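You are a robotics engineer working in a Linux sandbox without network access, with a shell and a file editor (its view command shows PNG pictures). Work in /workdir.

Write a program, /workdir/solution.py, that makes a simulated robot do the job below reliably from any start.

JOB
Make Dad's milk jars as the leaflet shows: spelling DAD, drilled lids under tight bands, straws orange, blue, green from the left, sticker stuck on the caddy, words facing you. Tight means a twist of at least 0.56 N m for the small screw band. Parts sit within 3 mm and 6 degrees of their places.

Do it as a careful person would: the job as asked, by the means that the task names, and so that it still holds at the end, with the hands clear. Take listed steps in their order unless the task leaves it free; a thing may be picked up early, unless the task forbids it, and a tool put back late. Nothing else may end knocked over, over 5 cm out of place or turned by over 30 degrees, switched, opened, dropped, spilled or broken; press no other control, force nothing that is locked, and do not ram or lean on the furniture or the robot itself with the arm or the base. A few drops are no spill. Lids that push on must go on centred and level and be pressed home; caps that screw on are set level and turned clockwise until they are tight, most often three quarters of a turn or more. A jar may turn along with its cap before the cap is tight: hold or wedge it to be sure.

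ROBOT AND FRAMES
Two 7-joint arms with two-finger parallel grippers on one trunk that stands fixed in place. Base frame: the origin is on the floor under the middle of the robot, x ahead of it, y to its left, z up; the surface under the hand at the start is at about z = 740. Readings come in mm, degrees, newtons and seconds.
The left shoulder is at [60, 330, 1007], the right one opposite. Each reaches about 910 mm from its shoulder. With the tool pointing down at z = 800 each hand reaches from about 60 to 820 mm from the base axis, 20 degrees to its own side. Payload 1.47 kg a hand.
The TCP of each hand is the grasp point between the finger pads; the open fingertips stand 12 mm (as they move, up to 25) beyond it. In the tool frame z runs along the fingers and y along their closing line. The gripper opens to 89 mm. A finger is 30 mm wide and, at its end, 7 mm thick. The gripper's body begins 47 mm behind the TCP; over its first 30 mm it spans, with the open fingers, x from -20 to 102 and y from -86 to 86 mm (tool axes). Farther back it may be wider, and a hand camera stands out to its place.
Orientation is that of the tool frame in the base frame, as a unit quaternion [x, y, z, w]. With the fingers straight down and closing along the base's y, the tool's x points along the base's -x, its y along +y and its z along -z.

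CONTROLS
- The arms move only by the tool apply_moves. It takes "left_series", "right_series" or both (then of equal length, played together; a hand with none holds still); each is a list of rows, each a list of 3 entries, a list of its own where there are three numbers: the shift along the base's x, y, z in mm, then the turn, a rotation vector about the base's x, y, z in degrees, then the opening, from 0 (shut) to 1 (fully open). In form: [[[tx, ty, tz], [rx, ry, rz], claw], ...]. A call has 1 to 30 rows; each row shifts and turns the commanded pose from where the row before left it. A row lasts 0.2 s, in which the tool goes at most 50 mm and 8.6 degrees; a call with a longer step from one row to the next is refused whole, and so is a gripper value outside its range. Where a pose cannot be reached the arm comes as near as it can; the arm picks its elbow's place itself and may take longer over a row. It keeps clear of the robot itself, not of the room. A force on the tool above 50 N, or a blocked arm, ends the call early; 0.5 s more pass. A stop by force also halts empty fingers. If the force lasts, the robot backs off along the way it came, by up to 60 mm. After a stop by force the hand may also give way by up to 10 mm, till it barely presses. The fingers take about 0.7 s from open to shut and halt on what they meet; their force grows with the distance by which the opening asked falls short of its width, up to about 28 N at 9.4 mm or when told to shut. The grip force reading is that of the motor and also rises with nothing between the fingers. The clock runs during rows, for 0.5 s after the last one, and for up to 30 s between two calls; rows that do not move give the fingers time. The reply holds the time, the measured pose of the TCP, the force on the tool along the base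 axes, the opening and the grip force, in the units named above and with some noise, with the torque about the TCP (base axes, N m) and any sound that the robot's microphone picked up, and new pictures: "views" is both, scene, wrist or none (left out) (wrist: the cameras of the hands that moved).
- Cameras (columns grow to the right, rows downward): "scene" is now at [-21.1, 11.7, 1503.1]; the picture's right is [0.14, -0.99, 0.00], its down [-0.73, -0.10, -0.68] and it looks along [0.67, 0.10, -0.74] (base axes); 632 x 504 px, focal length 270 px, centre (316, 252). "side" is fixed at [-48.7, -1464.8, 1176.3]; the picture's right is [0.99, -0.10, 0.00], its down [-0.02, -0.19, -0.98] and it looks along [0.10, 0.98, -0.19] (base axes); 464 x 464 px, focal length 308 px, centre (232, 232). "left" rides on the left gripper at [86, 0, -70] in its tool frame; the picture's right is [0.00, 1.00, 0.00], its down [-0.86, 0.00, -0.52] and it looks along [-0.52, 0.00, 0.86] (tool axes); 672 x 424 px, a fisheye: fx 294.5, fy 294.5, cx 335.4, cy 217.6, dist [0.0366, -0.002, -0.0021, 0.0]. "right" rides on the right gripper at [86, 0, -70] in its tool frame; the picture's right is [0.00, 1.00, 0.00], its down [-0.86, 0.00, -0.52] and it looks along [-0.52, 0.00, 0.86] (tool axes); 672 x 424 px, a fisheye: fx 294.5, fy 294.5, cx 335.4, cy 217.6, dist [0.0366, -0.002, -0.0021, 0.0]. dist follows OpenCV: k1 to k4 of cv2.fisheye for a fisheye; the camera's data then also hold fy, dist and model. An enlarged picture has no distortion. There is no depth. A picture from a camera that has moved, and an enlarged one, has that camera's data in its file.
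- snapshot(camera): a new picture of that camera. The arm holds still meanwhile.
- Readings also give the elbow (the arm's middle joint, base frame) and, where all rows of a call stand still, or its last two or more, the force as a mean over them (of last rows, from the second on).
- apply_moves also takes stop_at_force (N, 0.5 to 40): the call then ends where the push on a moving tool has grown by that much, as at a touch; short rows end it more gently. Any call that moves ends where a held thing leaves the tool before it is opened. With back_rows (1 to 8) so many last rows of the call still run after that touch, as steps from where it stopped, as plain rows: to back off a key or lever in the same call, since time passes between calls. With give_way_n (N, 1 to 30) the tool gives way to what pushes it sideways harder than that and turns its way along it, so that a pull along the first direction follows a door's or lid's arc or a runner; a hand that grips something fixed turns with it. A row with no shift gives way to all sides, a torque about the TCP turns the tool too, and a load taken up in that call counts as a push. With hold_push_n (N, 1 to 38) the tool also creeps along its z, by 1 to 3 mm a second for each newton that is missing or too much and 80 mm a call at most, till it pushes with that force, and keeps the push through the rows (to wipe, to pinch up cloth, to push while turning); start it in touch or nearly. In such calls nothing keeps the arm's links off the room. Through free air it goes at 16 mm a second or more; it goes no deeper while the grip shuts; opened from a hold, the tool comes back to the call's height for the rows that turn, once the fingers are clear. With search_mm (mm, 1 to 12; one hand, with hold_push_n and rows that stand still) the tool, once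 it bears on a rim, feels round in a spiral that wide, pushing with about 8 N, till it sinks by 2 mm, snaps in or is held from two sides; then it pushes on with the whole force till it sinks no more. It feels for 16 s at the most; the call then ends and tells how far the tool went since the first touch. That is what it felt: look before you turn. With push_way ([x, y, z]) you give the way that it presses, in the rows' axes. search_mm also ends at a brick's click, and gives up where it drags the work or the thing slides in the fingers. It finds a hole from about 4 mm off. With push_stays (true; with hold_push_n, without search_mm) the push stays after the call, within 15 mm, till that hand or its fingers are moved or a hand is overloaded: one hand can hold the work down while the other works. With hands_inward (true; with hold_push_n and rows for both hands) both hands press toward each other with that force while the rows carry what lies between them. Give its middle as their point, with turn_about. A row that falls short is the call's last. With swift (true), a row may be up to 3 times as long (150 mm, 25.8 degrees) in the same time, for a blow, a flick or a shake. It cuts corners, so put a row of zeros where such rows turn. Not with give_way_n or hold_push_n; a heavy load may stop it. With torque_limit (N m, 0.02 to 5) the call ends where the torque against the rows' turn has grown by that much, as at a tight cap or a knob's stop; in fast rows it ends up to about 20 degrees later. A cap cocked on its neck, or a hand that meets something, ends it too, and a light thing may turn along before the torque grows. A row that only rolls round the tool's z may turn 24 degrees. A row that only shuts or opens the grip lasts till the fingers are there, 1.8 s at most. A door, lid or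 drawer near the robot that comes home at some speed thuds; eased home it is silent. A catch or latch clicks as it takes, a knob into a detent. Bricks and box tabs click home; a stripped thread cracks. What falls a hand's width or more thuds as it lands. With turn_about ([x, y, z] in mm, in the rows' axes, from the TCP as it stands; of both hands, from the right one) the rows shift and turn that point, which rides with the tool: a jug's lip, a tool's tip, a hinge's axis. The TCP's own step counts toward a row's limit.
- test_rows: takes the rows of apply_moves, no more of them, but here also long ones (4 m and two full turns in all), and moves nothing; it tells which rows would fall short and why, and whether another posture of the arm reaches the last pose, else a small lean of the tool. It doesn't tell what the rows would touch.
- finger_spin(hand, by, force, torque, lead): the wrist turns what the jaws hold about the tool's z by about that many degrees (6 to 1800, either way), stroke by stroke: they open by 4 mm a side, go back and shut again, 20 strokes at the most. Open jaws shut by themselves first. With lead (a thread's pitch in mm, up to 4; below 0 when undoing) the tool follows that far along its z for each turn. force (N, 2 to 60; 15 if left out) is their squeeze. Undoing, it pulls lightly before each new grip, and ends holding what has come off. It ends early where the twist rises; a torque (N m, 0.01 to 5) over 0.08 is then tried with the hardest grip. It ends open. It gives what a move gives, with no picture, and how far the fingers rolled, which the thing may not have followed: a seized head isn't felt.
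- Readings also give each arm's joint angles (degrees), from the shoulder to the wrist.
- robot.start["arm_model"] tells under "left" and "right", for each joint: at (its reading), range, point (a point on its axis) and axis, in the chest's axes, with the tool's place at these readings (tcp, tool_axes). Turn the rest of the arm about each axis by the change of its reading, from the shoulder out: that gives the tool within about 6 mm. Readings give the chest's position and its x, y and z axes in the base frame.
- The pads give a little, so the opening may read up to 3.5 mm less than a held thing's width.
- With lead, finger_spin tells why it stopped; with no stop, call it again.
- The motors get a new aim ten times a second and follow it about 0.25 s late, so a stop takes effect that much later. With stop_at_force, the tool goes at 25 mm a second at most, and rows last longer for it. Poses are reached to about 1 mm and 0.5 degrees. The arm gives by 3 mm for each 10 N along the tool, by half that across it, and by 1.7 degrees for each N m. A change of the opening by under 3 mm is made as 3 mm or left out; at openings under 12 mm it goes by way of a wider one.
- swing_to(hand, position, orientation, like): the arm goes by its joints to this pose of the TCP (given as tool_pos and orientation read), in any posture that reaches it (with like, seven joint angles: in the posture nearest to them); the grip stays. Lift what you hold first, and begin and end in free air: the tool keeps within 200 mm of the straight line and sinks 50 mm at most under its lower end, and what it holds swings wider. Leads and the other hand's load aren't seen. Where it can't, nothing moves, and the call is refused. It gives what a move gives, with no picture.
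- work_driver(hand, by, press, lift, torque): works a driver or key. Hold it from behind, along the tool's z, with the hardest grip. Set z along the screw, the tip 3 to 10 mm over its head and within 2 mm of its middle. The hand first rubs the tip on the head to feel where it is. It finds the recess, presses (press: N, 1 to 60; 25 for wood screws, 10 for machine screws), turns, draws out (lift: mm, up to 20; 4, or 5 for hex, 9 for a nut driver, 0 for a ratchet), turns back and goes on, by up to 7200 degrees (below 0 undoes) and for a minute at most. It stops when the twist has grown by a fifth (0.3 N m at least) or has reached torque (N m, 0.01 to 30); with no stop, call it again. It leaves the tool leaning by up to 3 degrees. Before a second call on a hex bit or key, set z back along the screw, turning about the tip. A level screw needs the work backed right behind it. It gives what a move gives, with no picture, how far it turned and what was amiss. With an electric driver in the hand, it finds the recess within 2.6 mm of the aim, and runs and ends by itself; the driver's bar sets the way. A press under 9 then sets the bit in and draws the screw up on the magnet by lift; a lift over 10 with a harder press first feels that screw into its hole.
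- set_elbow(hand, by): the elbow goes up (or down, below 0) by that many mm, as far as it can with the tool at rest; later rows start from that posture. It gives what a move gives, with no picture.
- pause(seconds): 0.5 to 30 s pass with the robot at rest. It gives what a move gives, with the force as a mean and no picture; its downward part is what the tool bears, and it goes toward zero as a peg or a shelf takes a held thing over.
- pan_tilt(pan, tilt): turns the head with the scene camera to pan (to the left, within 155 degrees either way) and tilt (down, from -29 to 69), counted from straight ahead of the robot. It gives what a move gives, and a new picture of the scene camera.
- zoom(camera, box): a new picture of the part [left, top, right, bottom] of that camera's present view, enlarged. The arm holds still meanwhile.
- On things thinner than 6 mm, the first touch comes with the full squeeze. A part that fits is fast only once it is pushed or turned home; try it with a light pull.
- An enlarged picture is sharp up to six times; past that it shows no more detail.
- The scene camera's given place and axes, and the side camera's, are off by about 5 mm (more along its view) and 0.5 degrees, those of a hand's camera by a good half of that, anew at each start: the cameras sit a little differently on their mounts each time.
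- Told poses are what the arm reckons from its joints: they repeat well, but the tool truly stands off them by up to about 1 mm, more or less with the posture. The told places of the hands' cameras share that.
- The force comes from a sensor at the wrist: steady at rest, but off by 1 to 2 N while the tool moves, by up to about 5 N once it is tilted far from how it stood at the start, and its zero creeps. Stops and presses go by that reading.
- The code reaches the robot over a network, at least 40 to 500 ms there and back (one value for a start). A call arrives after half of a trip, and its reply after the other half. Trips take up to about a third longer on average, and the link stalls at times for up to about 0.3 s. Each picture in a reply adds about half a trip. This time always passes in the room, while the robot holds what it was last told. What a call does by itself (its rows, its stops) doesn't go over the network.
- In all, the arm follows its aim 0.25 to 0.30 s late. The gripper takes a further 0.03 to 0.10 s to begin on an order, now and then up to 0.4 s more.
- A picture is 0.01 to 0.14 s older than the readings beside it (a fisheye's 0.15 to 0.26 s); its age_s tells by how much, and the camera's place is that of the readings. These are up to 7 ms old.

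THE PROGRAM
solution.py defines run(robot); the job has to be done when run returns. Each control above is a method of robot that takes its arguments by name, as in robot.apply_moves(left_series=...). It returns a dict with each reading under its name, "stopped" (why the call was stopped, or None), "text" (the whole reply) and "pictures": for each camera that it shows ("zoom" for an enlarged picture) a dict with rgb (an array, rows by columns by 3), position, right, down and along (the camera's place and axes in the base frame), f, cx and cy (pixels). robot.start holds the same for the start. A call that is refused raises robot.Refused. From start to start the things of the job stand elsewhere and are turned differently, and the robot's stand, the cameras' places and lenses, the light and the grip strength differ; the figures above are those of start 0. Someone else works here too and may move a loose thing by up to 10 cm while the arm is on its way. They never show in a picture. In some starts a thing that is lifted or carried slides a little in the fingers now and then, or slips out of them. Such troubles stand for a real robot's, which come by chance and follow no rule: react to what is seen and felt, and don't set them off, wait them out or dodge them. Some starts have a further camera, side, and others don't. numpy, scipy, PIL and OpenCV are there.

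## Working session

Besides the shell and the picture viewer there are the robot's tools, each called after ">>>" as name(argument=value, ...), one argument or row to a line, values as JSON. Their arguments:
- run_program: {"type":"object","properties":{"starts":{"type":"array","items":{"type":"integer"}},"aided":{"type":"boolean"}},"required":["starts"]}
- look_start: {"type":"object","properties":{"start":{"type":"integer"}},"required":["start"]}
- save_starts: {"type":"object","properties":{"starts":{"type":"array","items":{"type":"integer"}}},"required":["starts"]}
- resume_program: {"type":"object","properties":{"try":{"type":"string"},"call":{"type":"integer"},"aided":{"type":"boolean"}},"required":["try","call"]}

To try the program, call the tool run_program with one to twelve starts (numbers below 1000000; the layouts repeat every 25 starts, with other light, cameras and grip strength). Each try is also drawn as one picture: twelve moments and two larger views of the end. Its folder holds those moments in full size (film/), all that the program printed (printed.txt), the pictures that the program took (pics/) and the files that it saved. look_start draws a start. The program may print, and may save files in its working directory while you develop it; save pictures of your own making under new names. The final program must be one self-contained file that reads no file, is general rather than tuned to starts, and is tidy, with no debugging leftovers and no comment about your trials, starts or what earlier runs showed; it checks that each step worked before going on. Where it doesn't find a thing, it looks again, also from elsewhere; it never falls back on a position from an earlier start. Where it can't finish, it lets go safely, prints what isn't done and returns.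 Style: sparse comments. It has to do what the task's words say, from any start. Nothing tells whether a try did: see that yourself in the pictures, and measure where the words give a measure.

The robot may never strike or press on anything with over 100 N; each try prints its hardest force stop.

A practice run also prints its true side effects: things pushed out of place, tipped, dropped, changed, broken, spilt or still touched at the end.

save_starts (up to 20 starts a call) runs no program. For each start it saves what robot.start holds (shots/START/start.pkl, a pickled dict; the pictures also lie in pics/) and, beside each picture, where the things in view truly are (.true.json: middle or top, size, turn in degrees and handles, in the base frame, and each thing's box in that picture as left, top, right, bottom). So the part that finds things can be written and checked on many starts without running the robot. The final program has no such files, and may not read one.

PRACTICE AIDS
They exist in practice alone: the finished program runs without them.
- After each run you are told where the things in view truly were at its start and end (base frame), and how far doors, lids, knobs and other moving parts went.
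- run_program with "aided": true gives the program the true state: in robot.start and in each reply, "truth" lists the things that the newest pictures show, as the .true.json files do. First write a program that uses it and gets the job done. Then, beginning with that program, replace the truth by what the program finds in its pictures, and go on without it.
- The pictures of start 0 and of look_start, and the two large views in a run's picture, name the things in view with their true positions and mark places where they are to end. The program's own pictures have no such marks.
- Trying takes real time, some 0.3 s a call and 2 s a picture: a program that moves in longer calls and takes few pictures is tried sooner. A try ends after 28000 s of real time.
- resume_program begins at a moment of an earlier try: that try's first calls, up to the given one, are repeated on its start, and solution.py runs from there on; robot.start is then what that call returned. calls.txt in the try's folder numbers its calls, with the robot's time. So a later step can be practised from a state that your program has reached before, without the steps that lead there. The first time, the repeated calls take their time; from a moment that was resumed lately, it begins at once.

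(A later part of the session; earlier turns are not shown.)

```bash
cd /workdir && cat src/80_log.py; cat dev/pv.py; cat dev/t7.py; cat dev/lg.py; ls dev; ls -d runs/* tries/* 2>/dev/null | tail -20
```

```text
# ================= DEV ONLY
import json, time, os, sys, pickle, base64
np.set_printoptions(precision=2, suppress=True, linewidth=200)
class Dev:
    n = 0; peeks = 0; tag = ''; truth = []; t0 = time.time(); step = ''; job = None
def say(*a): print('#%d %ds' % (Dev.n, time.time() - Dev.t0), *a, flush=True)
def where():
    f = sys._getframe(2); out = []
    while f:
        if f.f_code.co_qualname.startswith(('Job.', 'Held.')) and f.f_code.co_name not in ('attempt', 'find'): out.append(f.f_code.co_name)
        f = f.f_back
    return '.'.join(out[::-1])
_call = Link.call
def _logged(self, control, **k):
    Dev.n += 1
    try: r = _call(self, control, **k)
    except Trouble as t: say('REFUSED', t); Dev.n -= 1; raise
    s = self.state; h = 'left' if 'left_series' in k or k.get('hand') == 'left' else 'right'
    if r.get('stopped') or 'stop_at_force' in k or 'hold_push_n' in k or control == 'finger_spin':
        say('  ', where(), h, s[h + '_tool_pos'], 'F', s[h + '_contact_force'], 'T', s[h + '_torque'], 'gap', s[h + '_finger_gap'], (r.get('stopped') or '')[:70])
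    with open('moves.txt', 'a') as f:
        rows = k.get(h + '_series')
        what = ('n%d d%s r%s g%.1f' % (len(rows), np.sum([x[0] for x in rows], 0), np.sum([x[1] for x in rows], 0), rows[-1][2] * FULL_GAP)) if rows else ''
        opts = {a: b for a, b in k.items() if not a.endswith('_series') and a not in ('like', 'orientation', 'box', 'push_way')}
        print('#%d %.1f' % (Dev.n, s['time']), where(), control, h[0], what, opts or '', *(() if r.get('pictures') else ('->', s[h + '_tool_pos'], 'F', s[h + '_contact_force'], 'T', s[h + '_torque'], 'g', s[h + '_finger_gap'], 'j', np.round(s[h + '_joint angles']).astype(int), (r.get('stopped') or '')[:90])), file=f)
    if any(where().endswith(t) for t in PEEK) and not r.get('pictures'):
        Dev.n += 1; Dev.peeks += 0
        q = self.robot.zoom(camera='scene', box=Dev.job.head.whole.box(at(Dev.job.caddy_pos, 800), 150))
        with open('log.jsonl', 'a') as f: f.write(json.dumps(dict(n=Dev.n, tag='peek', step=Dev.step, cam='scene', name='zoom', truth=q.get('truth', []), time=s['time'], lens={}, state={k: v for k, v in s.items() if k.startswith(('left', 'right'))})) + '\n')
        with open('moves.txt', 'a') as f: print('      PEEK', [(t['name'][-7:], ts(t)) for t in q.get('truth', []) if apart(t['centre'], Dev.job.caddy_pos) < 130], file=f)
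    if control == 'finger_spin' or 'search_mm' in k: say(r['text'].split('\n')[-3:])
    for l in r.get('text', '').split('\n'):
        if any(w in l for w in ('sound', 'heard', 'thud', 'click', 'crack')): say('SOUND', l)
    if r.get('pictures'):
        Dev.truth = r.get('truth', [])
        with open('log.jsonl', 'a') as f:
            f.write(json.dumps(dict(n=Dev.n, tag=where(), step=Dev.step, cam=k.get('camera', 'scene'), name=list(r['pictures'])[0], truth=Dev.truth, time=s['time'],
                lens={a.name: a.lens_error.tolist() for a in (Dev.job.left, Dev.job.right)} if Dev.job else {},
                state={k: v for k, v in s.items() if k.startswith(('left', 'right'))})) + '\n')
    return r
Link.call = _logged
def T(name, near, r=60):
    return sorted([t for t in Dev.truth if name in t['name'] and apart(t['centre'], near) < r], key=lambda t: np.linalg.norm(np.subtract(t['centre'], near)))
def ts(t): return 'true %s yaw %d tilt %d z %s' % (t['centre'][:2], t['yaw'], t['tilt'], t['foot_top_z'])
_spot = Kind.spot
def _spot2(self, view, guesses, rot, reach, tilt=0):
    s, p, R = _spot(self, view, guesses, rot, reach, tilt)
    t = T({'jar': 'mason', 'lid': 'drilled', 'lid under its band': 'drilled'}.get(self.name, self.name), p)
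    say(where(), self.name, '%.2f' % s, p, 'yaw %.1f tilt %.1f' % (yaw(R), angle_between(R[:, 2], UP)), ts(t[0]) if t else '')
    return s, p, R
Kind.spot = _spot2
def _wrap(name):
    f = globals()[name]
    def g(*a, **k):
        r = f(*a, **k); say(where(), name, *[('%.2f' % x if isinstance(x, float) else 'yaw %.1f' % yaw(x) if np.ndim(x) == 2 else x) for x in r]); return r
    globals()[name] = g
for _n in ('read_label', 'search_straw', 'straw_axis', 'find_fingers'): _wrap(_n)
_hl = Held.look
def _hl2(self):
    a = self.offset; _hl(self); t = T({'jar': 'mason', 'lid': 'drilled'}.get(self.kind.name, self.kind.name), self.pos)
    say(where(), 'held', self.kind.name, self.offset, 'slide', self.offset - a, 'tilt %.1f' % angle_between(self.frame[:, 2], -UP), 'pos', self.pos, ts(t[0]) if t else '')
Held.look = _hl2
_sv = Job.survey
def _sv2(self, kind, arm=None):
    h = _sv(self, kind, arm); say('survey', kind.name, ' '.join('%.2f(%d,%d)' % (s, p[0], p[1]) for s, p, _ in h[:6])); return h
Job.survey = _sv2
_ti = Trouble.__init__
def _ti2(self, *a): _ti(self, *a); say('TROUBLE', where(), *a)
Trouble.__init__ = _ti2
RESUME = None; PEEK = ()
def run(robot):
    if 'left_tool_pos' not in robot.start: robot.start = robot.pause(seconds=0.5); Dev.n += 1
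    Dev.job = job = Job(robot); steps = list(job.steps()); K = {k.name: k for k in (CADDY, STICKER, JAR, LID, BAND)}
    if RESUME:
        st = min(json.loads(RESUME), key=lambda s: abs(s['time'] - robot.start['time'])); steps = steps[[n for n, _ in steps].index(st['step']):]; Dev.n += st['n']
        for a in (job.left, job.right): a.lens_error = np.array(st[a.name][0]); a.opening = st[a.name][1]
        job.caddy_pos, job.caddy_rot = map(np.array, st['caddy']); job.filled = st['filled']; job.steadied = st['steadied']
        job.leads = {K[k]: [(s, np.array(p), np.array(r)) for s, p, r in v] for k, v in st['leads'].items()}
    while steps and steps[0][0] != globals().get('UNTIL'):
        Dev.step = steps[0][0]; say('=====', Dev.step, 'time', job.link.state['time'])
        with open('state.jsonl', 'a') as f:
            f.write(json.dumps(dict(step=Dev.step, n=Dev.n - Dev.peeks, t=job.link.state['time'], caddy=[job.caddy_pos.tolist(), job.caddy_rot.tolist()], filled=job.filled, steadied=job.steadied,
                leads={k.name: [(s, p.tolist(), r.tolist()) for s, p, r in v] for k, v in job.leads.items()},
                **{a.name: (a.lens_error.tolist(), a.opening) for a in (job.left, job.right)})) + '\n')
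        if not job.attempt(*steps[0]): break
        steps.pop(0)
    say('END', job.faults, [n for n, _ in steps])
# perception dev helpers
import sys,glob,json;sys.path.insert(0,'/workdir/dev')
from lg import *
import lg
for _f in('10_core','20_see','25_things'):
    if os.path.exists('/workdir/src/%s.py'%_f): exec(compile(open('/workdir/src/%s.py'%_f).read(),_f,'exec'))
LOOKS=sorted(glob.glob('/workdir/runs/029_*')+glob.glob('/workdir/runs/030_*'))
def tool(e,h=None):
    h=h or e['cam'];s=e['state'];return np.array(s[h+'_tool_pos']),Rotation.from_quat(s[h+'_orientation']).as_matrix()
def view(e,err=None):
    p=pic(e);v=View(p);v.rgb=p['rgb'];v.e=e
    if err is not None and e['cam'] in err: v.origin=v.origin+tool(e)[1]@err[e['cam']]
    return v
def tr(e,name,near=None):
    o=[t for t in e['truth'] if name in t['name']]
    return sorted(o,key=lambda t:t['centre'][1] if near is None else np.linalg.norm(np.array(t['centre'])[:2]-near[:2]))
def yaw_of(rot): return np.degrees(np.arctan2(rot[1,0],rot[0,0]))
def gam(im): return (255*np.clip(im/np.percentile(im,99.5),0,1)**.75).astype(np.uint8)
def draw(v,*shapes,k=1,crop=None):
    im=cv2.resize(gam(v.rgb),None,fx=k,fy=k,interpolation=cv2.INTER_CUBIC);P=[]
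    for s in shapes:
        for p in v.project(s.seen_from(v.origin).points):
            P.append(p);cv2.circle(im,tuple(np.round(((p+.5)*k-.5)*16).astype(int).clip(-1e5,1e5).astype(int).tolist()),16,(255,0,255),-1,cv2.LINE_AA,4)
    if crop:
        P=np.array(P)*k;a=np.maximum(P.min(0)-crop,0).astype(int);b=(P.max(0)+crop).astype(int);im=im[a[1]:b[1],a[0]:b[0]]
    return im
def flat(v,pos,rot,hx,hy,cell):
    gx=np.arange(-hx,hx+1e-6,cell);gy=np.arange(hy,-hy-1e-6,-cell)
    P=pos+gx[None,:,None]*rot[:,0]+gy[:,None,None]*rot[:,1]
    return cv2.remap(v.rgb,v.project(P).astype(np.float32),None,cv2.INTER_CUBIC)
_err={}
def lens(r):
    if r not in _err:
        _err[r]={}
        for e in entries(r,'fingers'):
            p,R=tool(e);s,d=find_fingers(view(e),p,R,min(FULL_GAP,e['state'][e['cam']+'_finger_gap']));_err[r][e['cam']]=-R.T@d;_err[r][e['cam']+'_s']=s
    return _err[r]
def views(r,tag): return [view(e,lens(r)) for e in entries(r,tag)]
exec(open('/workdir/dev/pv.py').read())
def V(e):
    return view(e,{k:np.array(v) for k,v in e['lens'].items()})
if __name__=='__main__':
    ims=[]
    for r in ('033_start10','033_start6'):
        for tag in ('place_jar.examine_jar','place_jar.look_down.see'):
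            e=entries(r,tag)[0];v=V(e);p,R=tool(e)
            t=tr(e,'mason',p)[0];c=at(t['centre'],805)
            print(t,v.origin,[fit(o,[v],c,np.eye(3),np.array([3,3,2,0,0,0]),1.5)[:2] for o in (MILK,GLASS)])
            ims+=[gam(v.rgb),draw(v,(MILK+GLASS).placed(c))]
    tile(ims,'pics/m.png',4,400)
import json,glob,sys,os,cv2,numpy as np
np.set_printoptions(precision=2,suppress=True,linewidth=200)
def entries(run,tag=None):
    out=[]
    if not run.startswith('/'): run='/workdir/runs/'+run
    L=[json.loads(l) for l in open(run+'/log.jsonl')]
    F=sorted([f[:-5] for f in glob.glob(run+'/pics/*.json') if 'true' not in f],key=lambda f:int(os.path.basename(f).split('_')[0]))[-len(L):]
    for e,f in zip(L,F):
        assert f.endswith(e['name']),(f,e['n'])
        e['path']=f
        if tag is None or e['tag']==tag or (tag.endswith('*') and e['tag'].startswith(tag[:-1])):
            e['run']=run;out.append(e)
    return out
def epath(e): return e['path']
def pic(e):
    f=epath(e);p=json.load(open(f+'.json'));p['rgb']=cv2.imread(f+'.png')[...,::-1].copy();return p
def tile(ims,out,cols=3,w=None):
    if w: ims=[cv2.resize(i,None,fx=w/i.shape[1],fy=w/i.shape[1],interpolation=cv2.INTER_AREA) for i in ims]
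    H=max(i.shape[0] for i in ims);W=max(i.shape[1] for i in ims);rows=(len(ims)+cols-1)//cols
    o=np.zeros((rows*H,cols*W,3),np.uint8)
    for k,i in enumerate(ims): o[k//cols*H:k//cols*H+i.shape[0],k%cols*W:k%cols*W+i.shape[1]]=i[...,::-1] if i.ndim==3 else i[...,None]
    cv2.imwrite(out,o)
if __name__=='__main__':
    run=sys.argv[1];ims=[]
    for t in sys.argv[4:]:
        sel=None
        if ':' in t: t,sel=t.split(':');sel=[int(x) for x in sel.split(',')]
        E=entries(run,t)
        for e in (E if sel is None else [E[i] for i in sel]):
            im=pic(e)['rgb'];im=(255*(im/255.)**.75).astype(np.uint8);cv2.putText(im,'%d %s'%(e['n'],e['tag']),(5,20),0,.7,(255,255,0),2);ims.append(im)
    tile(ims,'/workdir/pics/m.png',int(sys.argv[2]),int(sys.argv[3]))
a1.py
c1.py
cal.pkl
cal.py
e1.py
e10.py
e2.py
e3.py
e4.py
e5.py
e6.py
e7.py
e8.py
e9.py
kin.py
lg.py
lib0.py
post.py
pv.py
s1.py
s2.py
t.py
t1.py
t2.py
t3.py
t4.py
t5.py
t6.py
t7.py
t8.py
t9.py
vz.py
x1.py
runs/030_start105
runs/030_start107
runs/030_start111
runs/030_start113
runs/030_start114
runs/030_start115
runs/030_start118
runs/030_start119
runs/030_start120
runs/030_start122
runs/030_start124
runs/031_start10
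runs/031_start6
runs/032_start10
runs/033_start10
runs/033_start6
runs/034_start10
runs/035_start10
runs/036_start10
runs/037_start10
```

```bash
cd /workdir; ls runs/037_start10; tail -120 runs/037_start10/printed.txt | cut -c1-220
```

```text
calls.txt
film
film.png
log.jsonl
moves.txt
pics
printed.txt
solution.py
state.jsonl
#307 491s place_lid.look_down.see jar 0.64 [452.9   -5.72 812.05] yaw 0.0 tilt 0.0 true [454.0, -8.0] yaw -88 tilt 0 z [752.0, 847.0]
#308 493s place_lid held lid [-0.14  0.   17.8 ] slide [0. 0. 0.] tilt 0.2 pos [451.98 -83.82 879.2 ] true [453.0, -86.0] yaw -90 tilt 1 z [875.0, 879.0]
#314 506s    place_lid.lower right [453.2, -6.1, 867.7] F [0.5, 0.1, -0.7] T [-0.03, 0.01, -0.01] gap 46.8 stopped in row 7 (right hand): the force on the tool changed by as muc
#318 511s place_lid.look_down.see lid 0.79 [453.45  -6.2  849.93] yaw 0.0 tilt 0.0 true [454.0, -8.0] yaw -90 tilt 0 z [846.0, 849.0]
#318 511s ===== lid 3 time 516.2
#320 515s place_lid.fetch.examine.see lid 0.75 [ 658.74 -317.    761.22] yaw 0.0 tilt 0.0 true [660.0, -319.0] yaw -90 tilt 0 z [758.0, 761.0]
#322 517s place_lid.fetch.examine.look_down.see lid 0.78 [ 659.25 -317.25  761.69] yaw 0.0 tilt 0.0 true [660.0, -319.0] yaw -90 tilt 0 z [758.0, 761.0]
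#328 524s    place_lid.fetch.take right [659.6, -317.8, 778.9] F [0.1, 0.2, -0.2] T [-0.04, 0.0, 0.01] gap 60.3 
#330 528s place_lid.fetch.take.__init__ lid 0.69 [ 658.39 -317.1   760.88] yaw 0.0 tilt 0.0 true [659.0, -319.0] yaw -90 tilt 0 z [758.0, 761.0]
#336 544s place_lid.look_down.see jar 0.59 [450.7  -79.   811.41] yaw 0.0 tilt 0.0 true [452.0, -81.0] yaw -91 tilt 0 z [752.0, 847.0]
#337 546s place_lid held lid [ 0.5 -0.  17.9] slide [0. 0. 0.] tilt 0.2 pos [ 452.37 -157.73  878.9 ] true [451.0, -159.0] yaw -90 tilt 0 z [875.0, 878.0]
#343 560s    place_lid.lower right [451.4, -79.6, 869.2] F [0.8, -0.2, -0.1] T [0.02, 0.0, 0.0] gap 46.8 stopped in row 7 (right hand): the force on the tool changed by as muc
#347 565s place_lid.look_down.see lid 0.74 [450.9  -79.34 849.04] yaw 0.0 tilt 0.0 true [452.0, -81.0] yaw -90 tilt 0 z [846.0, 849.0]
#347 565s ===== band 1 time 550.5
#352 573s place_band.steady_caddy.visit_caddy.measure_caddy.see caddy 0.59 [429.04  -7.13 775.94] yaw -0.2 tilt 0.0 true [427.0, -7.0] yaw -90 tilt 0 z [740.0, 774.0]
#356 584s    place_band.steady_caddy left [379.9, 114.4, 793.8] F [-0.5, 0.1, 0.8] T [0.09, -0.04, 0.09] gap 0.0 stopped in row 8 (left hand): the force on the tool changed by as much
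#357 591s    place_band.steady_caddy left [380.1, 115.7, 792.0] F [-1.8, 4.5, 16.0] T [0.01, 0.03, 0.09] gap 0.0 
#360 596s survey band 0.85(755,-329) 0.85(755,-235) 0.81(756,-142) 0.60(408,-35) 0.60(460,-14) 0.58(461,-88)
#363 613s place_band.fetch.examine.see band 0.62 [ 746.25 -133.35  763.12] yaw 0.0 tilt 0.0 true [747.0, -135.0] yaw -90 tilt 0 z [746.0, 760.0]
#365 619s place_band.fetch.examine.look_down.see band 0.49 [ 745.5  -133.94  760.64] yaw 0.0 tilt 0.0 true [747.0, -135.0] yaw -90 tilt 0 z [746.0, 760.0]
#367 632s    place_band.fetch.take right [745.6, -135.0, 772.2] F [0.4, 0.1, -0.1] T [-0.01, 0.05, 0.0] gap 65.5 
#369 639s place_band.fetch.take.__init__ band 0.81 [ 745.3  -133.31  760.53] yaw 0.0 tilt 0.0 true [746.0, -135.0] yaw -90 tilt 0 z [747.0, 761.0]
#375 671s place_band.look_down.see lid 0.85 [452.14  69.07 849.01] yaw 0.0 tilt 0.0 true [453.0, 68.0] yaw -90 tilt 0 z [846.0, 848.0]
#376 673s place_band.look band 0.72 [454.79  -9.9  885.97] yaw -0.0 tilt 0.1 true [456.0, -11.0] yaw -90 tilt 1 z [872.0, 886.0]
#376 673s place_band held band [ 0.03  0.   12.2 ] slide [-1.05  0.   -0.  ] tilt 0.1 pos [454.45 -10.42 885.  ] true [456.0, -11.0] yaw -90 tilt 1 z [872.0, 886.0]
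#382 699s    place_band.lower right [451.5, 68.8, 873.5] F [0.1, -0.1, -0.3] T [0.01, 0.01, 0.0] gap 51.2 stopped in row 7 (right hand): the force on the tool changed by as muc
#384 704s place_band held band [ 0.03  0.   12.2 ] slide [0. 0. 0.] tilt 0.1 pos [452.4   68.89 867.6 ] true [453.0, 69.0] yaw -90 tilt 0 z [855.0, 869.0]
#390 726s    place_band.lower right [451.6, 70.0, 873.4] F [0.0, 0.0, -0.3] T [0.0, -0.01, 0.01] gap 51.2 stopped in row 8 (right hand): the force on the tool changed by as muc
#392 731s place_band held band [ 1.34  0.   12.2 ] slide [ 1.31  0.   -0.  ] tilt 0.1 pos [452.21  71.41 867.1 ] true [453.0, 70.0] yaw -90 tilt 0 z [854.0, 868.0]
#398 752s    place_band.lower right [451.5, 67.4, 873.8] F [0.0, -0.1, -0.4] T [0.0, 0.0, 0.0] gap 51.2 stopped in row 7 (right hand): the force on the tool changed by as muc
#400 757s place_band held band [ 1.34  0.   12.2 ] slide [0. 0. 0.] tilt 0.1 pos [451.21  69.02 867.8 ] true [451.0, 68.0] yaw -90 tilt 0 z [855.0, 869.0]
#406 777s    place_band.lower right [452.2, 66.9, 873.5] F [0.3, 0.2, -0.5] T [-0.04, 0.03, 0.01] gap 51.2 stopped in row 7 (right hand): the force on the tool changed by as muc
#408 782s place_band held band [ 1.34  0.   12.2 ] slide [0. 0. 0.] tilt 0.1 pos [452.12  68.32 867.6 ] true [452.0, 67.0] yaw -90 tilt 0 z [855.0, 869.0]
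#412 800s    place_band.lower right [452.7, 67.9, 865.7] F [0.0, -0.4, -0.9] T [-0.02, -0.09, -0.01] gap 51.2 stopped in row 11 (right hand): the force on the tool changed by as mu
#412 800s ===== tightening band 1 time 635.1
#413 935s    tighten right [453.3, 66.4, 861.5] F [-0.2, 0.2, -0.6] T [-0.04, -0.03, 0.0] gap 64.0 the twist at the wrist rose to the torque asked for
#413 935s ['fingers rolled: 470.0', 'strokes: 5', 'stopped: the twist at the wrist rose to the torque asked for']
#431 991s ===== band 2 time 690.6
#433 1005s place_band.fetch.examine.see band 0.60 [ 745.7  -226.44  760.06] yaw 0.0 tilt 0.0 true [747.0, -227.0] yaw -90 tilt 0 z [746.0, 760.0]
#435 1011s place_band.fetch.examine.look_down.see band 0.52 [ 745.96 -225.88  762.05] yaw 0.0 tilt 0.0 true [747.0, -227.0] yaw -90 tilt 0 z [746.0, 760.0]
#438 1027s    place_band.fetch.take right [745.8, -226.4, 772.1] F [0.3, 0.4, -0.3] T [-0.06, 0.04, 0.0] gap 65.5 
#440 1034s place_band.fetch.take.__init__ band 0.82 [ 745.17 -225.12  759.94] yaw 0.0 tilt 0.0 true [746.0, -227.0] yaw -90 tilt 0 z [746.0, 760.0]
#446 1077s place_band.look_down.see lid 0.83 [452.89  -6.19 849.1 ] yaw 0.0 tilt 0.0 true [454.0, -8.0] yaw -90 tilt 0 z [846.0, 848.0]
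#447 1080s place_band held band [ 0.57  0.   12.1 ] slide [0. 0. 0.] tilt 0.3 pos [455.28 -84.84 884.81] true [455.0, -86.0] yaw -90 tilt 1 z [870.0, 885.0]
#453 1109s    place_band.lower right [453.0, -6.1, 874.7] F [0.1, 0.4, -0.3] T [-0.07, 0.02, 0.0] gap 51.2 stopped in row 6 (right hand): the force on the tool changed by as muc
#455 1113s place_band held band [ 0.57  0.   12.1 ] slide [0. 0. 0.] tilt 0.3 pos [453.68  -5.71 868.5 ] true [454.0, -7.0] yaw -90 tilt 0 z [854.0, 868.0]
#461 1135s    place_band.lower right [452.7, -5.3, 874.5] F [0.1, 0.6, -0.5] T [-0.09, 0.01, 0.0] gap 51.2 stopped in row 7 (right hand): the force on the tool changed by as muc
#463 1140s place_band held band [ 0.57  0.   12.1 ] slide [0. 0. 0.] tilt 0.3 pos [452.89  -4.65 868.  ] true [453.0, -6.0] yaw -91 tilt 1 z [854.0, 869.0]
#469 1163s    place_band.lower right [452.4, -6.9, 874.5] F [0.3, 0.6, -0.3] T [-0.09, 0.04, -0.01] gap 51.2 stopped in row 7 (right hand): the force on the tool changed by as muc
#471 1167s place_band held band [ 0.57  0.   12.1 ] slide [0. 0. 0.] tilt 0.3 pos [453.01  -6.43 868.6 ] true [453.0, -8.0] yaw -91 tilt 1 z [854.0, 869.0]
#477 1190s    place_band.lower right [453.1, -7.2, 866.9] F [0.1, 0.2, -0.3] T [-0.05, 0.0, 0.01] gap 51.2 stopped in row 10 (right hand): the force on the tool changed by as mu
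#477 1190s ===== tightening band 2 time 746.8
#478 1346s    tighten right [452.5, -8.9, 861.6] F [0.1, 0.6, -0.5] T [-0.09, 0.01, 0.0] gap 64.7 the twist at the wrist rose to the torque asked for
#478 1346s ['fingers rolled: 546.0', 'strokes: 5', 'stopped: the twist at the wrist rose to the torque asked for']
#484 1371s ===== band 3 time 793.8
#487 1401s place_band.fetch.examine.see band 0.61 [ 745.48 -317.87  760.15] yaw 0.0 tilt 0.0 true [746.0, -319.0] yaw -90 tilt 0 z [746.0, 760.0]
#489 1409s place_band.fetch.examine.look_down.see band 0.49 [ 746.02 -317.82  761.13] yaw 0.0 tilt 0.0 true [746.0, -319.0] yaw -90 tilt 0 z [746.0, 760.0]
#495 1434s    place_band.fetch.take right [746.1, -317.3, 772.5] F [0.6, 0.4, -0.5] T [-0.07, 0.07, 0.0] gap 64.7 
#497 1443s place_band.fetch.take.__init__ band 0.82 [ 745.2  -317.16  759.98] yaw 0.0 tilt 0.0 true [746.0, -319.0] yaw -90 tilt 0 z [746.0, 760.0]
#503 1479s place_band.look_down.see lid 0.78 [450.63 -78.87 848.46] yaw 0.0 tilt 0.0 true [452.0, -81.0] yaw -90 tilt 0 z [846.0, 848.0]
#504 1481s place_band held band [-0.52 -0.   12.5 ] slide [0. 0. 0.] tilt 0.2 pos [ 455.63 -159.06  884.  ] true [456.0, -160.0] yaw -90 tilt 0 z [870.0, 884.0]
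#510 1513s    place_band.lower right [450.1, -78.1, 874.6] F [-0.2, 0.6, -0.4] T [-0.08, -0.04, 0.0] gap 51.2 stopped in row 7 (right hand): the force on the tool changed by as muc
#512 1517s place_band held band [-0.52 -0.   12.5 ] slide [0. 0. 0.] tilt 0.2 pos [449.65 -78.74 867.9 ] true [450.0, -80.0] yaw -90 tilt 0 z [854.0, 868.0]
#518 1541s    place_band.lower right [450.2, -77.8, 874.5] F [0.1, 0.6, -0.3] T [-0.08, 0.01, 0.0] gap 51.2 stopped in row 7 (right hand): the force on the tool changed by as muc
#520 1546s place_band held band [-0.52 -0.   12.5 ] slide [0. 0. 0.] tilt 0.2 pos [449.87 -78.26 868.5 ] true [450.0, -79.0] yaw -90 tilt 0 z [854.0, 869.0]
#526 1571s    place_band.lower right [449.7, -78.8, 874.7] F [-0.2, 0.5, -0.7] T [-0.07, -0.05, 0.0] gap 51.2 stopped in row 7 (right hand): the force on the tool changed by as muc
#528 1575s place_band held band [-0.52 -0.   12.5 ] slide [0. 0. 0.] tilt 0.2 pos [450.39 -79.17 868.7 ] true [451.0, -80.0] yaw -90 tilt 0 z [855.0, 869.0]
#534 1623s    place_band.lower right [451.5, -79.2, 867.4] F [0.5, 0.4, -0.7] T [-0.09, -0.04, 0.0] gap 51.2 stopped in row 11 (right hand): the force on the tool changed by as mu
#534 1623s ===== tightening band 3 time 854.0
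#535 2028s    tighten right [451.4, -82.5, 862.8] F [-0.1, 0.7, -0.9] T [-0.1, -0.03, -0.01] gap 64.0 the twist at the wrist rose to the torque asked for
#535 2028s ['fingers rolled: 409.0', 'strokes: 5', 'stopped: the twist at the wrist rose to the torque asked for']
#542 2105s ===== the green straw time 899.5
#549 2143s place_straw.take_straw.<genexpr> search_straw 0.34 [758. 392. 900.]
#550 2144s place_straw.take_straw.<genexpr> search_straw 0.03 [450. -10. 900.]
#551 2145s place_straw.take_straw.<genexpr> search_straw 0.03 [ 826. -240.  900.]
#554 2150s place_straw.take_straw search_straw 0.38 [753. 400. 900.]
#556 2152s place_straw.take_straw search_straw 0.37 [754. 400. 900.]
#556 2153s place_straw.take_straw straw_axis 0.82 [754.81 399.61 880.  ] [-0.01 -0.    1.  ]
#559 2157s    place_straw.take_straw left [749.8, 404.4, 904.5] F [0.1, -0.2, 1.0] T [0.06, 0.03, 0.0] gap 29.6 
#570 2179s place_straw.sight_straw lid under its band 0.56 [453.01 -78.12 856.01] yaw 0.0 tilt 0.0 true [452.0, -81.0] yaw -91 tilt 0 z [846.0, 849.0]
#570 2179s place_straw.sight_straw lid under its band 0.59 [453.16 -87.11 857.65] yaw 0.0 tilt 0.0 true [452.0, -81.0] yaw -91 tilt 0 z [846.0, 849.0]
#570 2179s place_straw.sight_straw straw_axis 0.77 [454.65 -80.58 855.01] [-0.01  0.02  1.  ]
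#577 2188s place_straw.sight_straw lid under its band 0.54 [453.09 -77.92 857.35] yaw 0.0 tilt 0.0 true [452.0, -81.0] yaw -91 tilt 0 z [846.0, 849.0]
#577 2189s place_straw.sight_straw lid under its band 0.60 [452.22 -86.87 858.78] yaw 0.0 tilt 0.0 true [452.0, -81.0] yaw -91 tilt 0 z [846.0, 849.0]
#577 2189s place_straw.sight_straw straw_axis 0.79 [454.79 -77.54 856.35] [-0.01 -0.    1.  ]
#581 2193s place_straw.sight_straw lid under its band 0.55 [452.84 -77.97 857.54] yaw 0.0 tilt 0.0 true [452.0, -81.0] yaw -91 tilt 0 z [846.0, 849.0]
#581 2193s place_straw.sight_straw lid under its band 0.57 [452.02 -87.14 859.23] yaw 0.0 tilt 0.0 true [452.0, -81.0] yaw -91 tilt 0 z [846.0, 849.0]
#581 2194s place_straw.sight_straw straw_axis 0.80 [452.03 -77.36 856.54] [ 0.   -0.01  1.  ]
#588 2201s place_straw.sight_straw lid under its band 0.55 [453.01 -77.87 857.35] yaw 0.0 tilt 0.0 true [452.0, -81.0] yaw -91 tilt 0 z [846.0, 849.0]
#588 2201s place_straw.sight_straw lid under its band 0.59 [451.82 -87.05 859.22] yaw 0.0 tilt 0.0 true [452.0, -81.0] yaw -91 tilt 0 z [846.0, 849.0]
#588 2201s place_straw.sight_straw straw_axis 0.78 [451.26 -78.27 856.35] [ 0. -0.  1.]
#595 2210s place_straw.sight_straw lid under its band 0.56 [452.81 -77.63 857.46] yaw 0.0 tilt 0.0 true [452.0, -81.0] yaw -91 tilt 0 z [846.0, 849.0]
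#595 2210s place_straw.sight_straw lid under its band 0.57 [452.31 -87.15 858.85] yaw 0.0 tilt 0.0 true [452.0, -81.0] yaw -91 tilt 0 z [846.0, 849.0]
#595 2210s place_straw.sight_straw straw_axis 0.79 [451.87 -77.81 856.46] [ 0.01 -0.    1.  ]
#598 2214s place_straw.sight_straw lid under its band 0.55 [452.82 -77.78 857.39] yaw 0.0 tilt 0.0 true [452.0, -81.0] yaw -91 tilt 0 z [846.0, 849.0]
#598 2214s place_straw.sight_straw lid under its band 0.57 [451.97 -87.11 859.01] yaw 0.0 tilt 0.0 true [452.0, -81.0] yaw -91 tilt 0 z [846.0, 849.0]
#598 2214s place_straw.sight_straw straw_axis 0.78 [453.28 -77.9  856.39] [-0. -0.  1.]
#601 2218s place_straw.sight_straw lid under its band 0.55 [452.88 -77.82 857.45] yaw 0.0 tilt 0.0 true [452.0, -81.0] yaw -91 tilt 0 z [846.0, 849.0]
#601 2218s place_straw.sight_straw lid under its band 0.58 [452.05 -87.15 859.2 ] yaw 0.0 tilt 0.0 true [452.0, -81.0] yaw -91 tilt 0 z [846.0, 849.0]
#601 2218s place_straw.sight_straw straw_axis 0.78 [453.36 -77.9  856.45] [-0. -0.  1.]
#605 2223s place_straw.sight_straw lid under its band 0.55 [452.81 -77.74 857.38] yaw 0.0 tilt 0.0 true [452.0, -81.0] yaw -91 tilt 0 z [846.0, 849.0]
#605 2223s place_straw.sight_straw lid under its band 0.58 [451.8  -87.01 859.23] yaw 0.0 tilt 0.0 true [452.0, -81.0] yaw -91 tilt 0 z [846.0, 849.0]
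#605 2223s place_straw.sight_straw straw_axis 0.78 [453.44 -78.05 856.38] [-0.  0.  1.]
#606 2225s TROUBLE place_straw the straw doesn't go into the hole
the green straw: the straw doesn't go into the hole
#610 2265s    let_go left [451.9, -73.7, 944.7] F [-0.2, -0.6, 0.7] T [0.12, -0.03, 0.02] gap 6.8 
#611 2309s    let_go left [452.6, -74.3, 911.1] F [-0.4, -0.1, 1.3] T [0.08, -0.05, 0.02] gap 6.8 stopped in row 9 (left hand): the force on the tool changed by as much
#618 2340s survey caddy 0.67(427,-14) 0.63(477,-14) 0.54(430,-88) 0.49(826,-153) 0.49(826,-100) 0.49(853,-196)
#622 2359s place_straw.visit_caddy.measure_caddy.see caddy 0.60 [427.28  -6.94 774.37] yaw -0.4 tilt 0.0 true [427.0, -7.0] yaw -91 tilt 0 z [740.0, 774.0]
#624 2369s place_straw.take_straw.<genexpr> search_straw 0.04 [750. 302. 900.]
#625 2371s place_straw.take_straw.<genexpr> search_straw 0.18 [470. -90. 900.]
#626 2373s place_straw.take_straw.<genexpr> search_straw 0.18 [486. -94. 900.]
#627 2375s place_straw.take_straw.<genexpr> search_straw 0.04 [734. 412. 900.]
#628 2377s place_straw.take_straw.<genexpr> search_straw 0.17 [470. -90. 900.]
#629 2379s place_straw.take_straw.<genexpr> search_straw 0.18 [486. -94. 900.]
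#631 2390s place_straw.take_straw.<genexpr> search_straw 0.03 [586. 254. 900.]
#633 2400s place_straw.take_straw.<genexpr> search_straw 0.09 [442. -88. 900.]
#633 2400s TROUBLE place_straw.take_straw no green straw was found
the green straw: no green straw was found
#639 2428s END [] ['the green straw', 'the blue straw', 'the orange straw', 'the last look']
```

```bash
cd /workdir && cat dev/a1.py | sed -n 1,400p | cut -c1-200 | tail -150
```

```text
            if apart(xy(c2),xy(c))<3: break
            c=c2;say('MOVED caddy',ts(c))
        R.settle(at(g,815),down(hp),1);look(R,'caddy_low');say(ts(T('caddy')[0]))
        if R.move(at(g,778),stop_at_force=6): sh(R,'HIT');R.move(at(g,900));continue
        R.grip(0);sh(R,'caddy');R.move(at(g,798),step=10)
        e=np.array([406,ymid,798.])
        try:
            R.move(e,step=30);R.move(e,down(hf));look(R,'caddy_held');held(R,'caddy','caddy')
        except Trouble as x: say('TROUBLE',x);world('drop')
        R.move(at(e,770),stop_at_force=5);sh(R,'down');R.grip(82);R.move(at(e,900))
    R.move([440,ymid-50,930],down(90),gap=FULL_GAP);look(R,'caddy_placed');look(R,'caddy_placed',[440,ymid,774],135)
    c=T('caddy')[0];C=xy(c);cy=c['yaw']+90;say('caddy',ts(c))
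    def on(u,v,z): return at(C+u*way(cy+90)+v*way(cy),z)
    # sticker
    world('st0');st=T('sticker')[0];S=at(xy(st),786.5);sy=st['yaw']+90
    R.swing(at(S-[80,0,0],930),-90)
    if MULTI:
        for dp,hd in[([0,0,50],-90),([0,0,50],0),([0,0,50],90),([0,-70,90],90),([-70,0,90],0),([0,70,90],-90),([0,0,140],-90)]:
            R.settle(S+dp,down(hd));look(R,'multi',S,60)
        R.move(at(S-[80,0,0],930),down(-90))
    RS=leaning(sy,68,-90)
    R.move(S+[-70,40,90],RS,gap=24);look(R,'sticker');look(R,'sticker',S,60);world('st1');st=T('sticker')[0];S=at(xy(st),786.5)
    RL=leaning(sy-65,35,0);pl=at(S+7*way(sy)+72*way(sy+90),746)-RL[:,2]*24.3
    R.move(S+[-90,0,40])
    L.move([450,S[1]+330,950],down(-65),gap=0);L.move(pl+[0,0,80],RL);L.settle(pl+[0,0,14],RL,1)
    L.move(pl-[0,0,5],stop_at_force=4);sh(L,'tray');L.shift(rows=5,hold_push_n=18,push_way=(-.35*way(L.bearing(L.pos))-UP).tolist(),push_stays=True);sh(L,'tray')
    R.move(S+[-75,10,55]);look(R,'sticker2',S,60);look(L,'sticker_left');world('st2');st=T('sticker')[0];S=at(xy(st),786.5);say('sticker',ts(st))
    p=at(S-7.5*way(sy),787.5)-RS[:,2]*24.5
    R.settle(p-20*way(sy),RS);R.move(p,stop_at_force=5);sh(R,'pinch');R.grip(0);sh(R,'pinch')
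    R.shift([0,0,14],rows=7);R.shift([0,0,26],rows=5);sh(R,'peeled');look(L,'sticker_held_left');look(R,'sticker_held_right');world('st3');s=held(R,'sticker','sticker')
    off=R.pos-xy(s)
    L.move(L.pos+[0,0,100]);L.move([450,max(ymid+200,L.pos[1]),950],down(-60))
    RS=leaning(cy,68,-90);tg=on(0,-34+1.3,781)
    R.move(tg+off+[0,0,50],RS,step=25);R.settle(tg+off+[0,0,4],RS)
    L.move(on(150,0,930),down(90));L.move(on(-40,-20,890));look(L,'lay');look(L,'lay',tg,65);held(R,'sticker','sticker');look(H,'lay_head',tg,70);s=held(R,'sticker','sticker')
    off=R.pos-xy(s) if np.linalg.norm(R.pos-xy(s)-off)>2 else off
    R.settle(tg+off,RS);sh(R,'lay')
    RL=leaning(cy,-10,90);pl=on(0,-20,774)-RL[:,2]*24.3
    L.move(pl+[0,0,40],RL);L.settle(pl+[0,0,14],RL);look(L,'pin',tg,65);L.move(pl-[0,0,3],stop_at_force=2);sh(L,'pin')
    L.shift(rows=3,hold_push_n=8,push_way=[0,0,-1],push_stays=True);R.grip(6);R.shift(-21*way(cy),rows=7);sh(R,'out')
    R.move(R.pos+[-10,-120,120]);R.park()
    L.move(pl+[0,0,20]);L.move(on(0,-34,815),down(90))
    for u in(0,28,-28):
        L.move(on(u,-34,806));L.move(on(u,-34,790),stop_at_force=3);L.shift(rows=8,hold_push_n=25);L.move(on(u,-34,806))
    L.move(on(-30,-20,890),gap=FULL_GAP);look(L,'stuck',tg,65);say('sticker',ts(T('sticker')[0]),'want',on(0,-34,774),cy-90)
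    if MULTI:
        S=on(0,-34,774)
        for dp,hd in[([0,0,50],90),([0,0,50],0),([0,0,50],-90),([0,70,90],-90),([-70,0,90],0),([0,-70,90],90),([0,0,140],90)]:
            L.settle(S+dp,down(hd));look(L,'multi',S,60)
    L.move(on(50,0,930),down(90));look(L,'caddy_placed');look(L,'caddy_placed',on(0,0,774),135)
    # jars
    L.swing(np.array([540,ymid+270,990.]),135);look(L,'jars');world('j0');jars=sorted(T('mason'),key=lambda t:t['centre'][1])
    for i,(j,u) in enumerate(zip(jars,(0,-74,74))):
      for tr in range(3):
        J=xy(j);n=j['yaw']-90
        for hd in([150] if i<2 else[135,45,-45,-135]):
            L.move(at(J+30*way(n if i<2 else hd),875),down(hd),gap=FULL_GAP);look(L,'jar%d'%i,at(J,800),65)
        t=T('mason',J,130)
        if not t or apart(xy(t[0]),J)>3:
            world('MOVED jar');j=[t for t in T('mason') if all(apart(xy(t),xy(o))>5 for o in jars if o is not j) and t['centre'][2]<797][0];jars[i]=j;continue
        hf=90 if abs(wrap(n-90))<155 else -90;hp=n-hf
        L.settle(at(J,875),down(hp),gap=70);look(L,'jar_over',at(J,800),65);t=T('mason',J,130)
        if not t or apart(xy(t[0]),J)>3:
            world('MOVED jar late');j=[t for t in T('mason') if all(apart(xy(t),xy(o))>5 for o in jars if o is not j) and t['centre'][2]<797][0];jars[i]=j;continue
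        z0=j['foot_top_z'][0]
        if L.move(at(J,z0+70),stop_at_force=5): sh(L,'HIT');world('hit');return
        L.grip(0);sh(L,'jar')
        try:
            L.move(at(J,856),step=15);look(L,'jar_held',at(J,840),65);held(L,'mason','jar')
            L.move([455,min(J[1],ymid+260),856],step=20);L.move(None,down(hf+cy))
            world('jar carried');c=T('caddy')[0];C=xy(c);cy=c['yaw']+90
            L.move(at(L.pos,856 if u==0 else 856))
            P=on(u,26,856)
            if u<=0 and i>0: L.move(on(160,-50,856),step=20);L.move(on(u,-50,856),step=20)
            L.settle(P,down(hf+cy),step=20)
        except Trouble as x: say('TROUBLE',x);world('drop');return
        look(L,'pocket');look(L,'pocket',on(u,0,774),110);look(H,'pocket_head',on(u,0,790),70);t=held(L,'mason','jar')
        if t is None or L.gap<40: world('drop');return
        d=at(xy(t)-L.pos,0)
        if np.linalg.norm(d)>1.5: L.settle(P-d,down(hf+cy))
        L.move(at(L.pos,810),stop_at_force=4);sh(L,'in')
        if L.pos[2]>830: L.shift(rows=5,hold_push_n=6,search_mm=5);sh(L,'search');L.move(at(L.pos,810),stop_at_force=4);sh(L,'in')
        L.grip(70);L.move(at(L.pos,885));world('jar in');break
    L.park();look(H,'jars_done',on(0,0,800),140);jars=T('mason')
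    # lids
    R.swing(np.array([590,ymid-290,960.]),90);R.grip(FULL_GAP);look(R,'tray');lids=[t for t in T('drilled')];bands=T('band')
    def fetch(name,t,gap,z):
        for tr in range(3):
            X=xy(t);R.move(R.within_reach(at(X,880)),down(90),gap=gap);R.settle(R.within_reach(at(X,810)),down(90));look(R,name,at(X,760),42);o=T(name,X,130)
            if o and apart(xy(o[0]),X)<3: break
            world('MOVED '+name);t=T(name,X,130)[0]
        if R.move(at(X,z),stop_at_force=5): sh(R,'HIT');world('hit')
        R.grip(0);sh(R,name);R.move(at(X,800),step=10);look(R,name+'_held',R.pos-[0,0,20],42);held(R,name,name)
        R.move(R.within_reach(at(X-[40,0,0],890)),step=25)
    for j,t in zip(jars[::-1],lids[::-1]):
        J=xy(j);R.move(at(J,900),down(90),gap=FULL_GAP);look(R,'mouth',at(J,847),45)
        try:
            fetch('drilled',t,64,779);R.move(at(J,890),step=30);R.settle(at(J,878),down(90))
        except Trouble as x: say('TROUBLE',x);world('drop');return
        look(R,'lid_over',at(J,850),42);o=held(R,'drilled','lid')
        if o is None or R.gap<40: world('drop');return
        d=at(xy(o)-R.pos,0)
        if np.linalg.norm(d)>1.5: R.settle(at(J,878)-d,down(90))
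        R.move(at(R.pos,860),stop_at_force=2);sh(R,'lid on');R.grip(64);R.move(at(J,890));look(R,'lid_on',at(J,849),42);say(ts(T('drilled',J)[0]),'jar',ts(T('mason',J)[0]))
    R.park();world('lids')
    c=T('caddy')[0];C=xy(c);cy=c['yaw']+90;jars=T('mason')
    RL=leaning(cy-85,55,90);pl=on(101,-48,774)-RL[:,2]*24.3+[0,0,6]
    L.move(pl+[0,150,130],down(5),gap=0);L.move(pl+[0,100,80],RL);L.settle(pl+[0,0,12],RL,1);L.move(pl-[0,0,12],stop_at_force=2)
    L.shift(rows=8,hold_push_n=15,push_way=(-.25*way(L.bearing(L.pos))-UP).tolist(),push_stays=True);sh(L,'hold');look(L,'holding')
    for j,t in zip(jars[::-1],bands[::-1]):
        J=xy(j)
        try:
            R.swing(np.array([590,ymid-290,940.]),90)
            fetch('band',t,68,771.5);R.move(at(J,895),step=30);R.settle(at(J,881),down(90))
        except Trouble as x: say('TROUBLE',x);world('drop');return
        look(R,'band_over',at(J,855),42);o=held(R,'band','band')
        if o is None or R.gap<40: world('drop');return
        J=xy(T('drilled',J)[0]);d=at(xy(o)-R.pos,0)
        P=at(J,878)-(d if np.linalg.norm(d)>1.5 else 0)
        for k in range(7):
            R.settle(P,down(90),.4);R.move(at(P,860),stop_at_force=3);sh(R,'band touch')
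            if R.pos[2]<870: break
            R.shift(rows=3);t0=R.read('torque');R.shift([0,0,-1.5],rows=1);R.shift(rows=3);t1=R.read('torque')-t0;sh(R,'  pushed');look(R,'band_rim',at(J,855),42)
            e=np.array([-t1[1],t1[0],0]);say('  contact dir',e,ts(T('band',J)[0]),ts(T('drilled',J)[0]));P=at(R.pos,878)+.8*e/np.linalg.norm(e)
            R.move(at(R.pos,878))
        r=link.call('finger_spin',hand='right',by=720,force=20,torque=.8,lead=4);say(r['text'].split('\n')[-3:]);R.grip(0);tq=[]
        for k in range(8):
            R.shift(turn=-2);tq.append(float(R.read('torque')[2]))
            if tq[-1]>.45: break
        say(tq);R.move(None,down(R.heading+6));R.grip(66);R.move(at(J,900));look(R,'band_on',at(J,850),42);say(ts(T('band',J)[0]),'jar',ts(T('mason',J)[0]))
    R.park();L.move(L.pos+[0,10,25]);L.move(L.pos+[0,120,100]);L.park();world('bands');look(H,'bands_done',on(0,0,800),140);jars=T('mason');straws=T('straw')
    # straws
    L.swing(np.array([620,ymid+340,990.]),135);L.grip(FULL_GAP);look(L,'straws')
    RT=leaning(-45,15,180)
    for j,t in zip(jars[::-1],[straws[0],straws[2],straws[1]]):
        J=xy(j);X=xy(t)
        try:
            L.move(at(X-[50,0,0],960),RT,gap=30);L.settle(at(X,912)-24.5*RT[:,2],RT);look(L,'straw',at(X,860),70);o=T('straw',X,130)
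            if not o or apart(xy(o[0]),X)>3: world('MOVED straw');return
            p=at(X,880)-24.5*RT[:,2]
            L.move(p,stop_at_force=3);L.grip(0);sh(L,'straw');L.move(p+[0,0,45],step=10);L.move(p+[-80,0,110],step=25)
            off=p-at(X,750)
            L.move(at(J,870)+off,step=30);L.settle(at(J,858)+off,RT)
        except Trouble as x: say('TROUBLE',x);world('drop');return
        look(L,'straw_over',at(J,855),35);look(H,'straw_head',at(J,870),60);o=held(L,'straw','straw')
        if o is None or L.gap<4: world('drop');return
        hit=L.move(at(J,835)+off,stop_at_force=1.5);sh(L,'hole')
        if hit: L.shift(rows=5,hold_push_n=2,search_mm=4);sh(L,'search')
        L.move(at(L.pos,745+off[2]),stop_at_force=1.5);sh(L,'bottom');L.grip(30);L.move(L.pos+[0,0,50]);look(L,'straw_in',at(J,870),60);say([ts(t) for t in T('straw',J)])
    L.park();world('end');look(H,'done',on(0,0,820),150)
```

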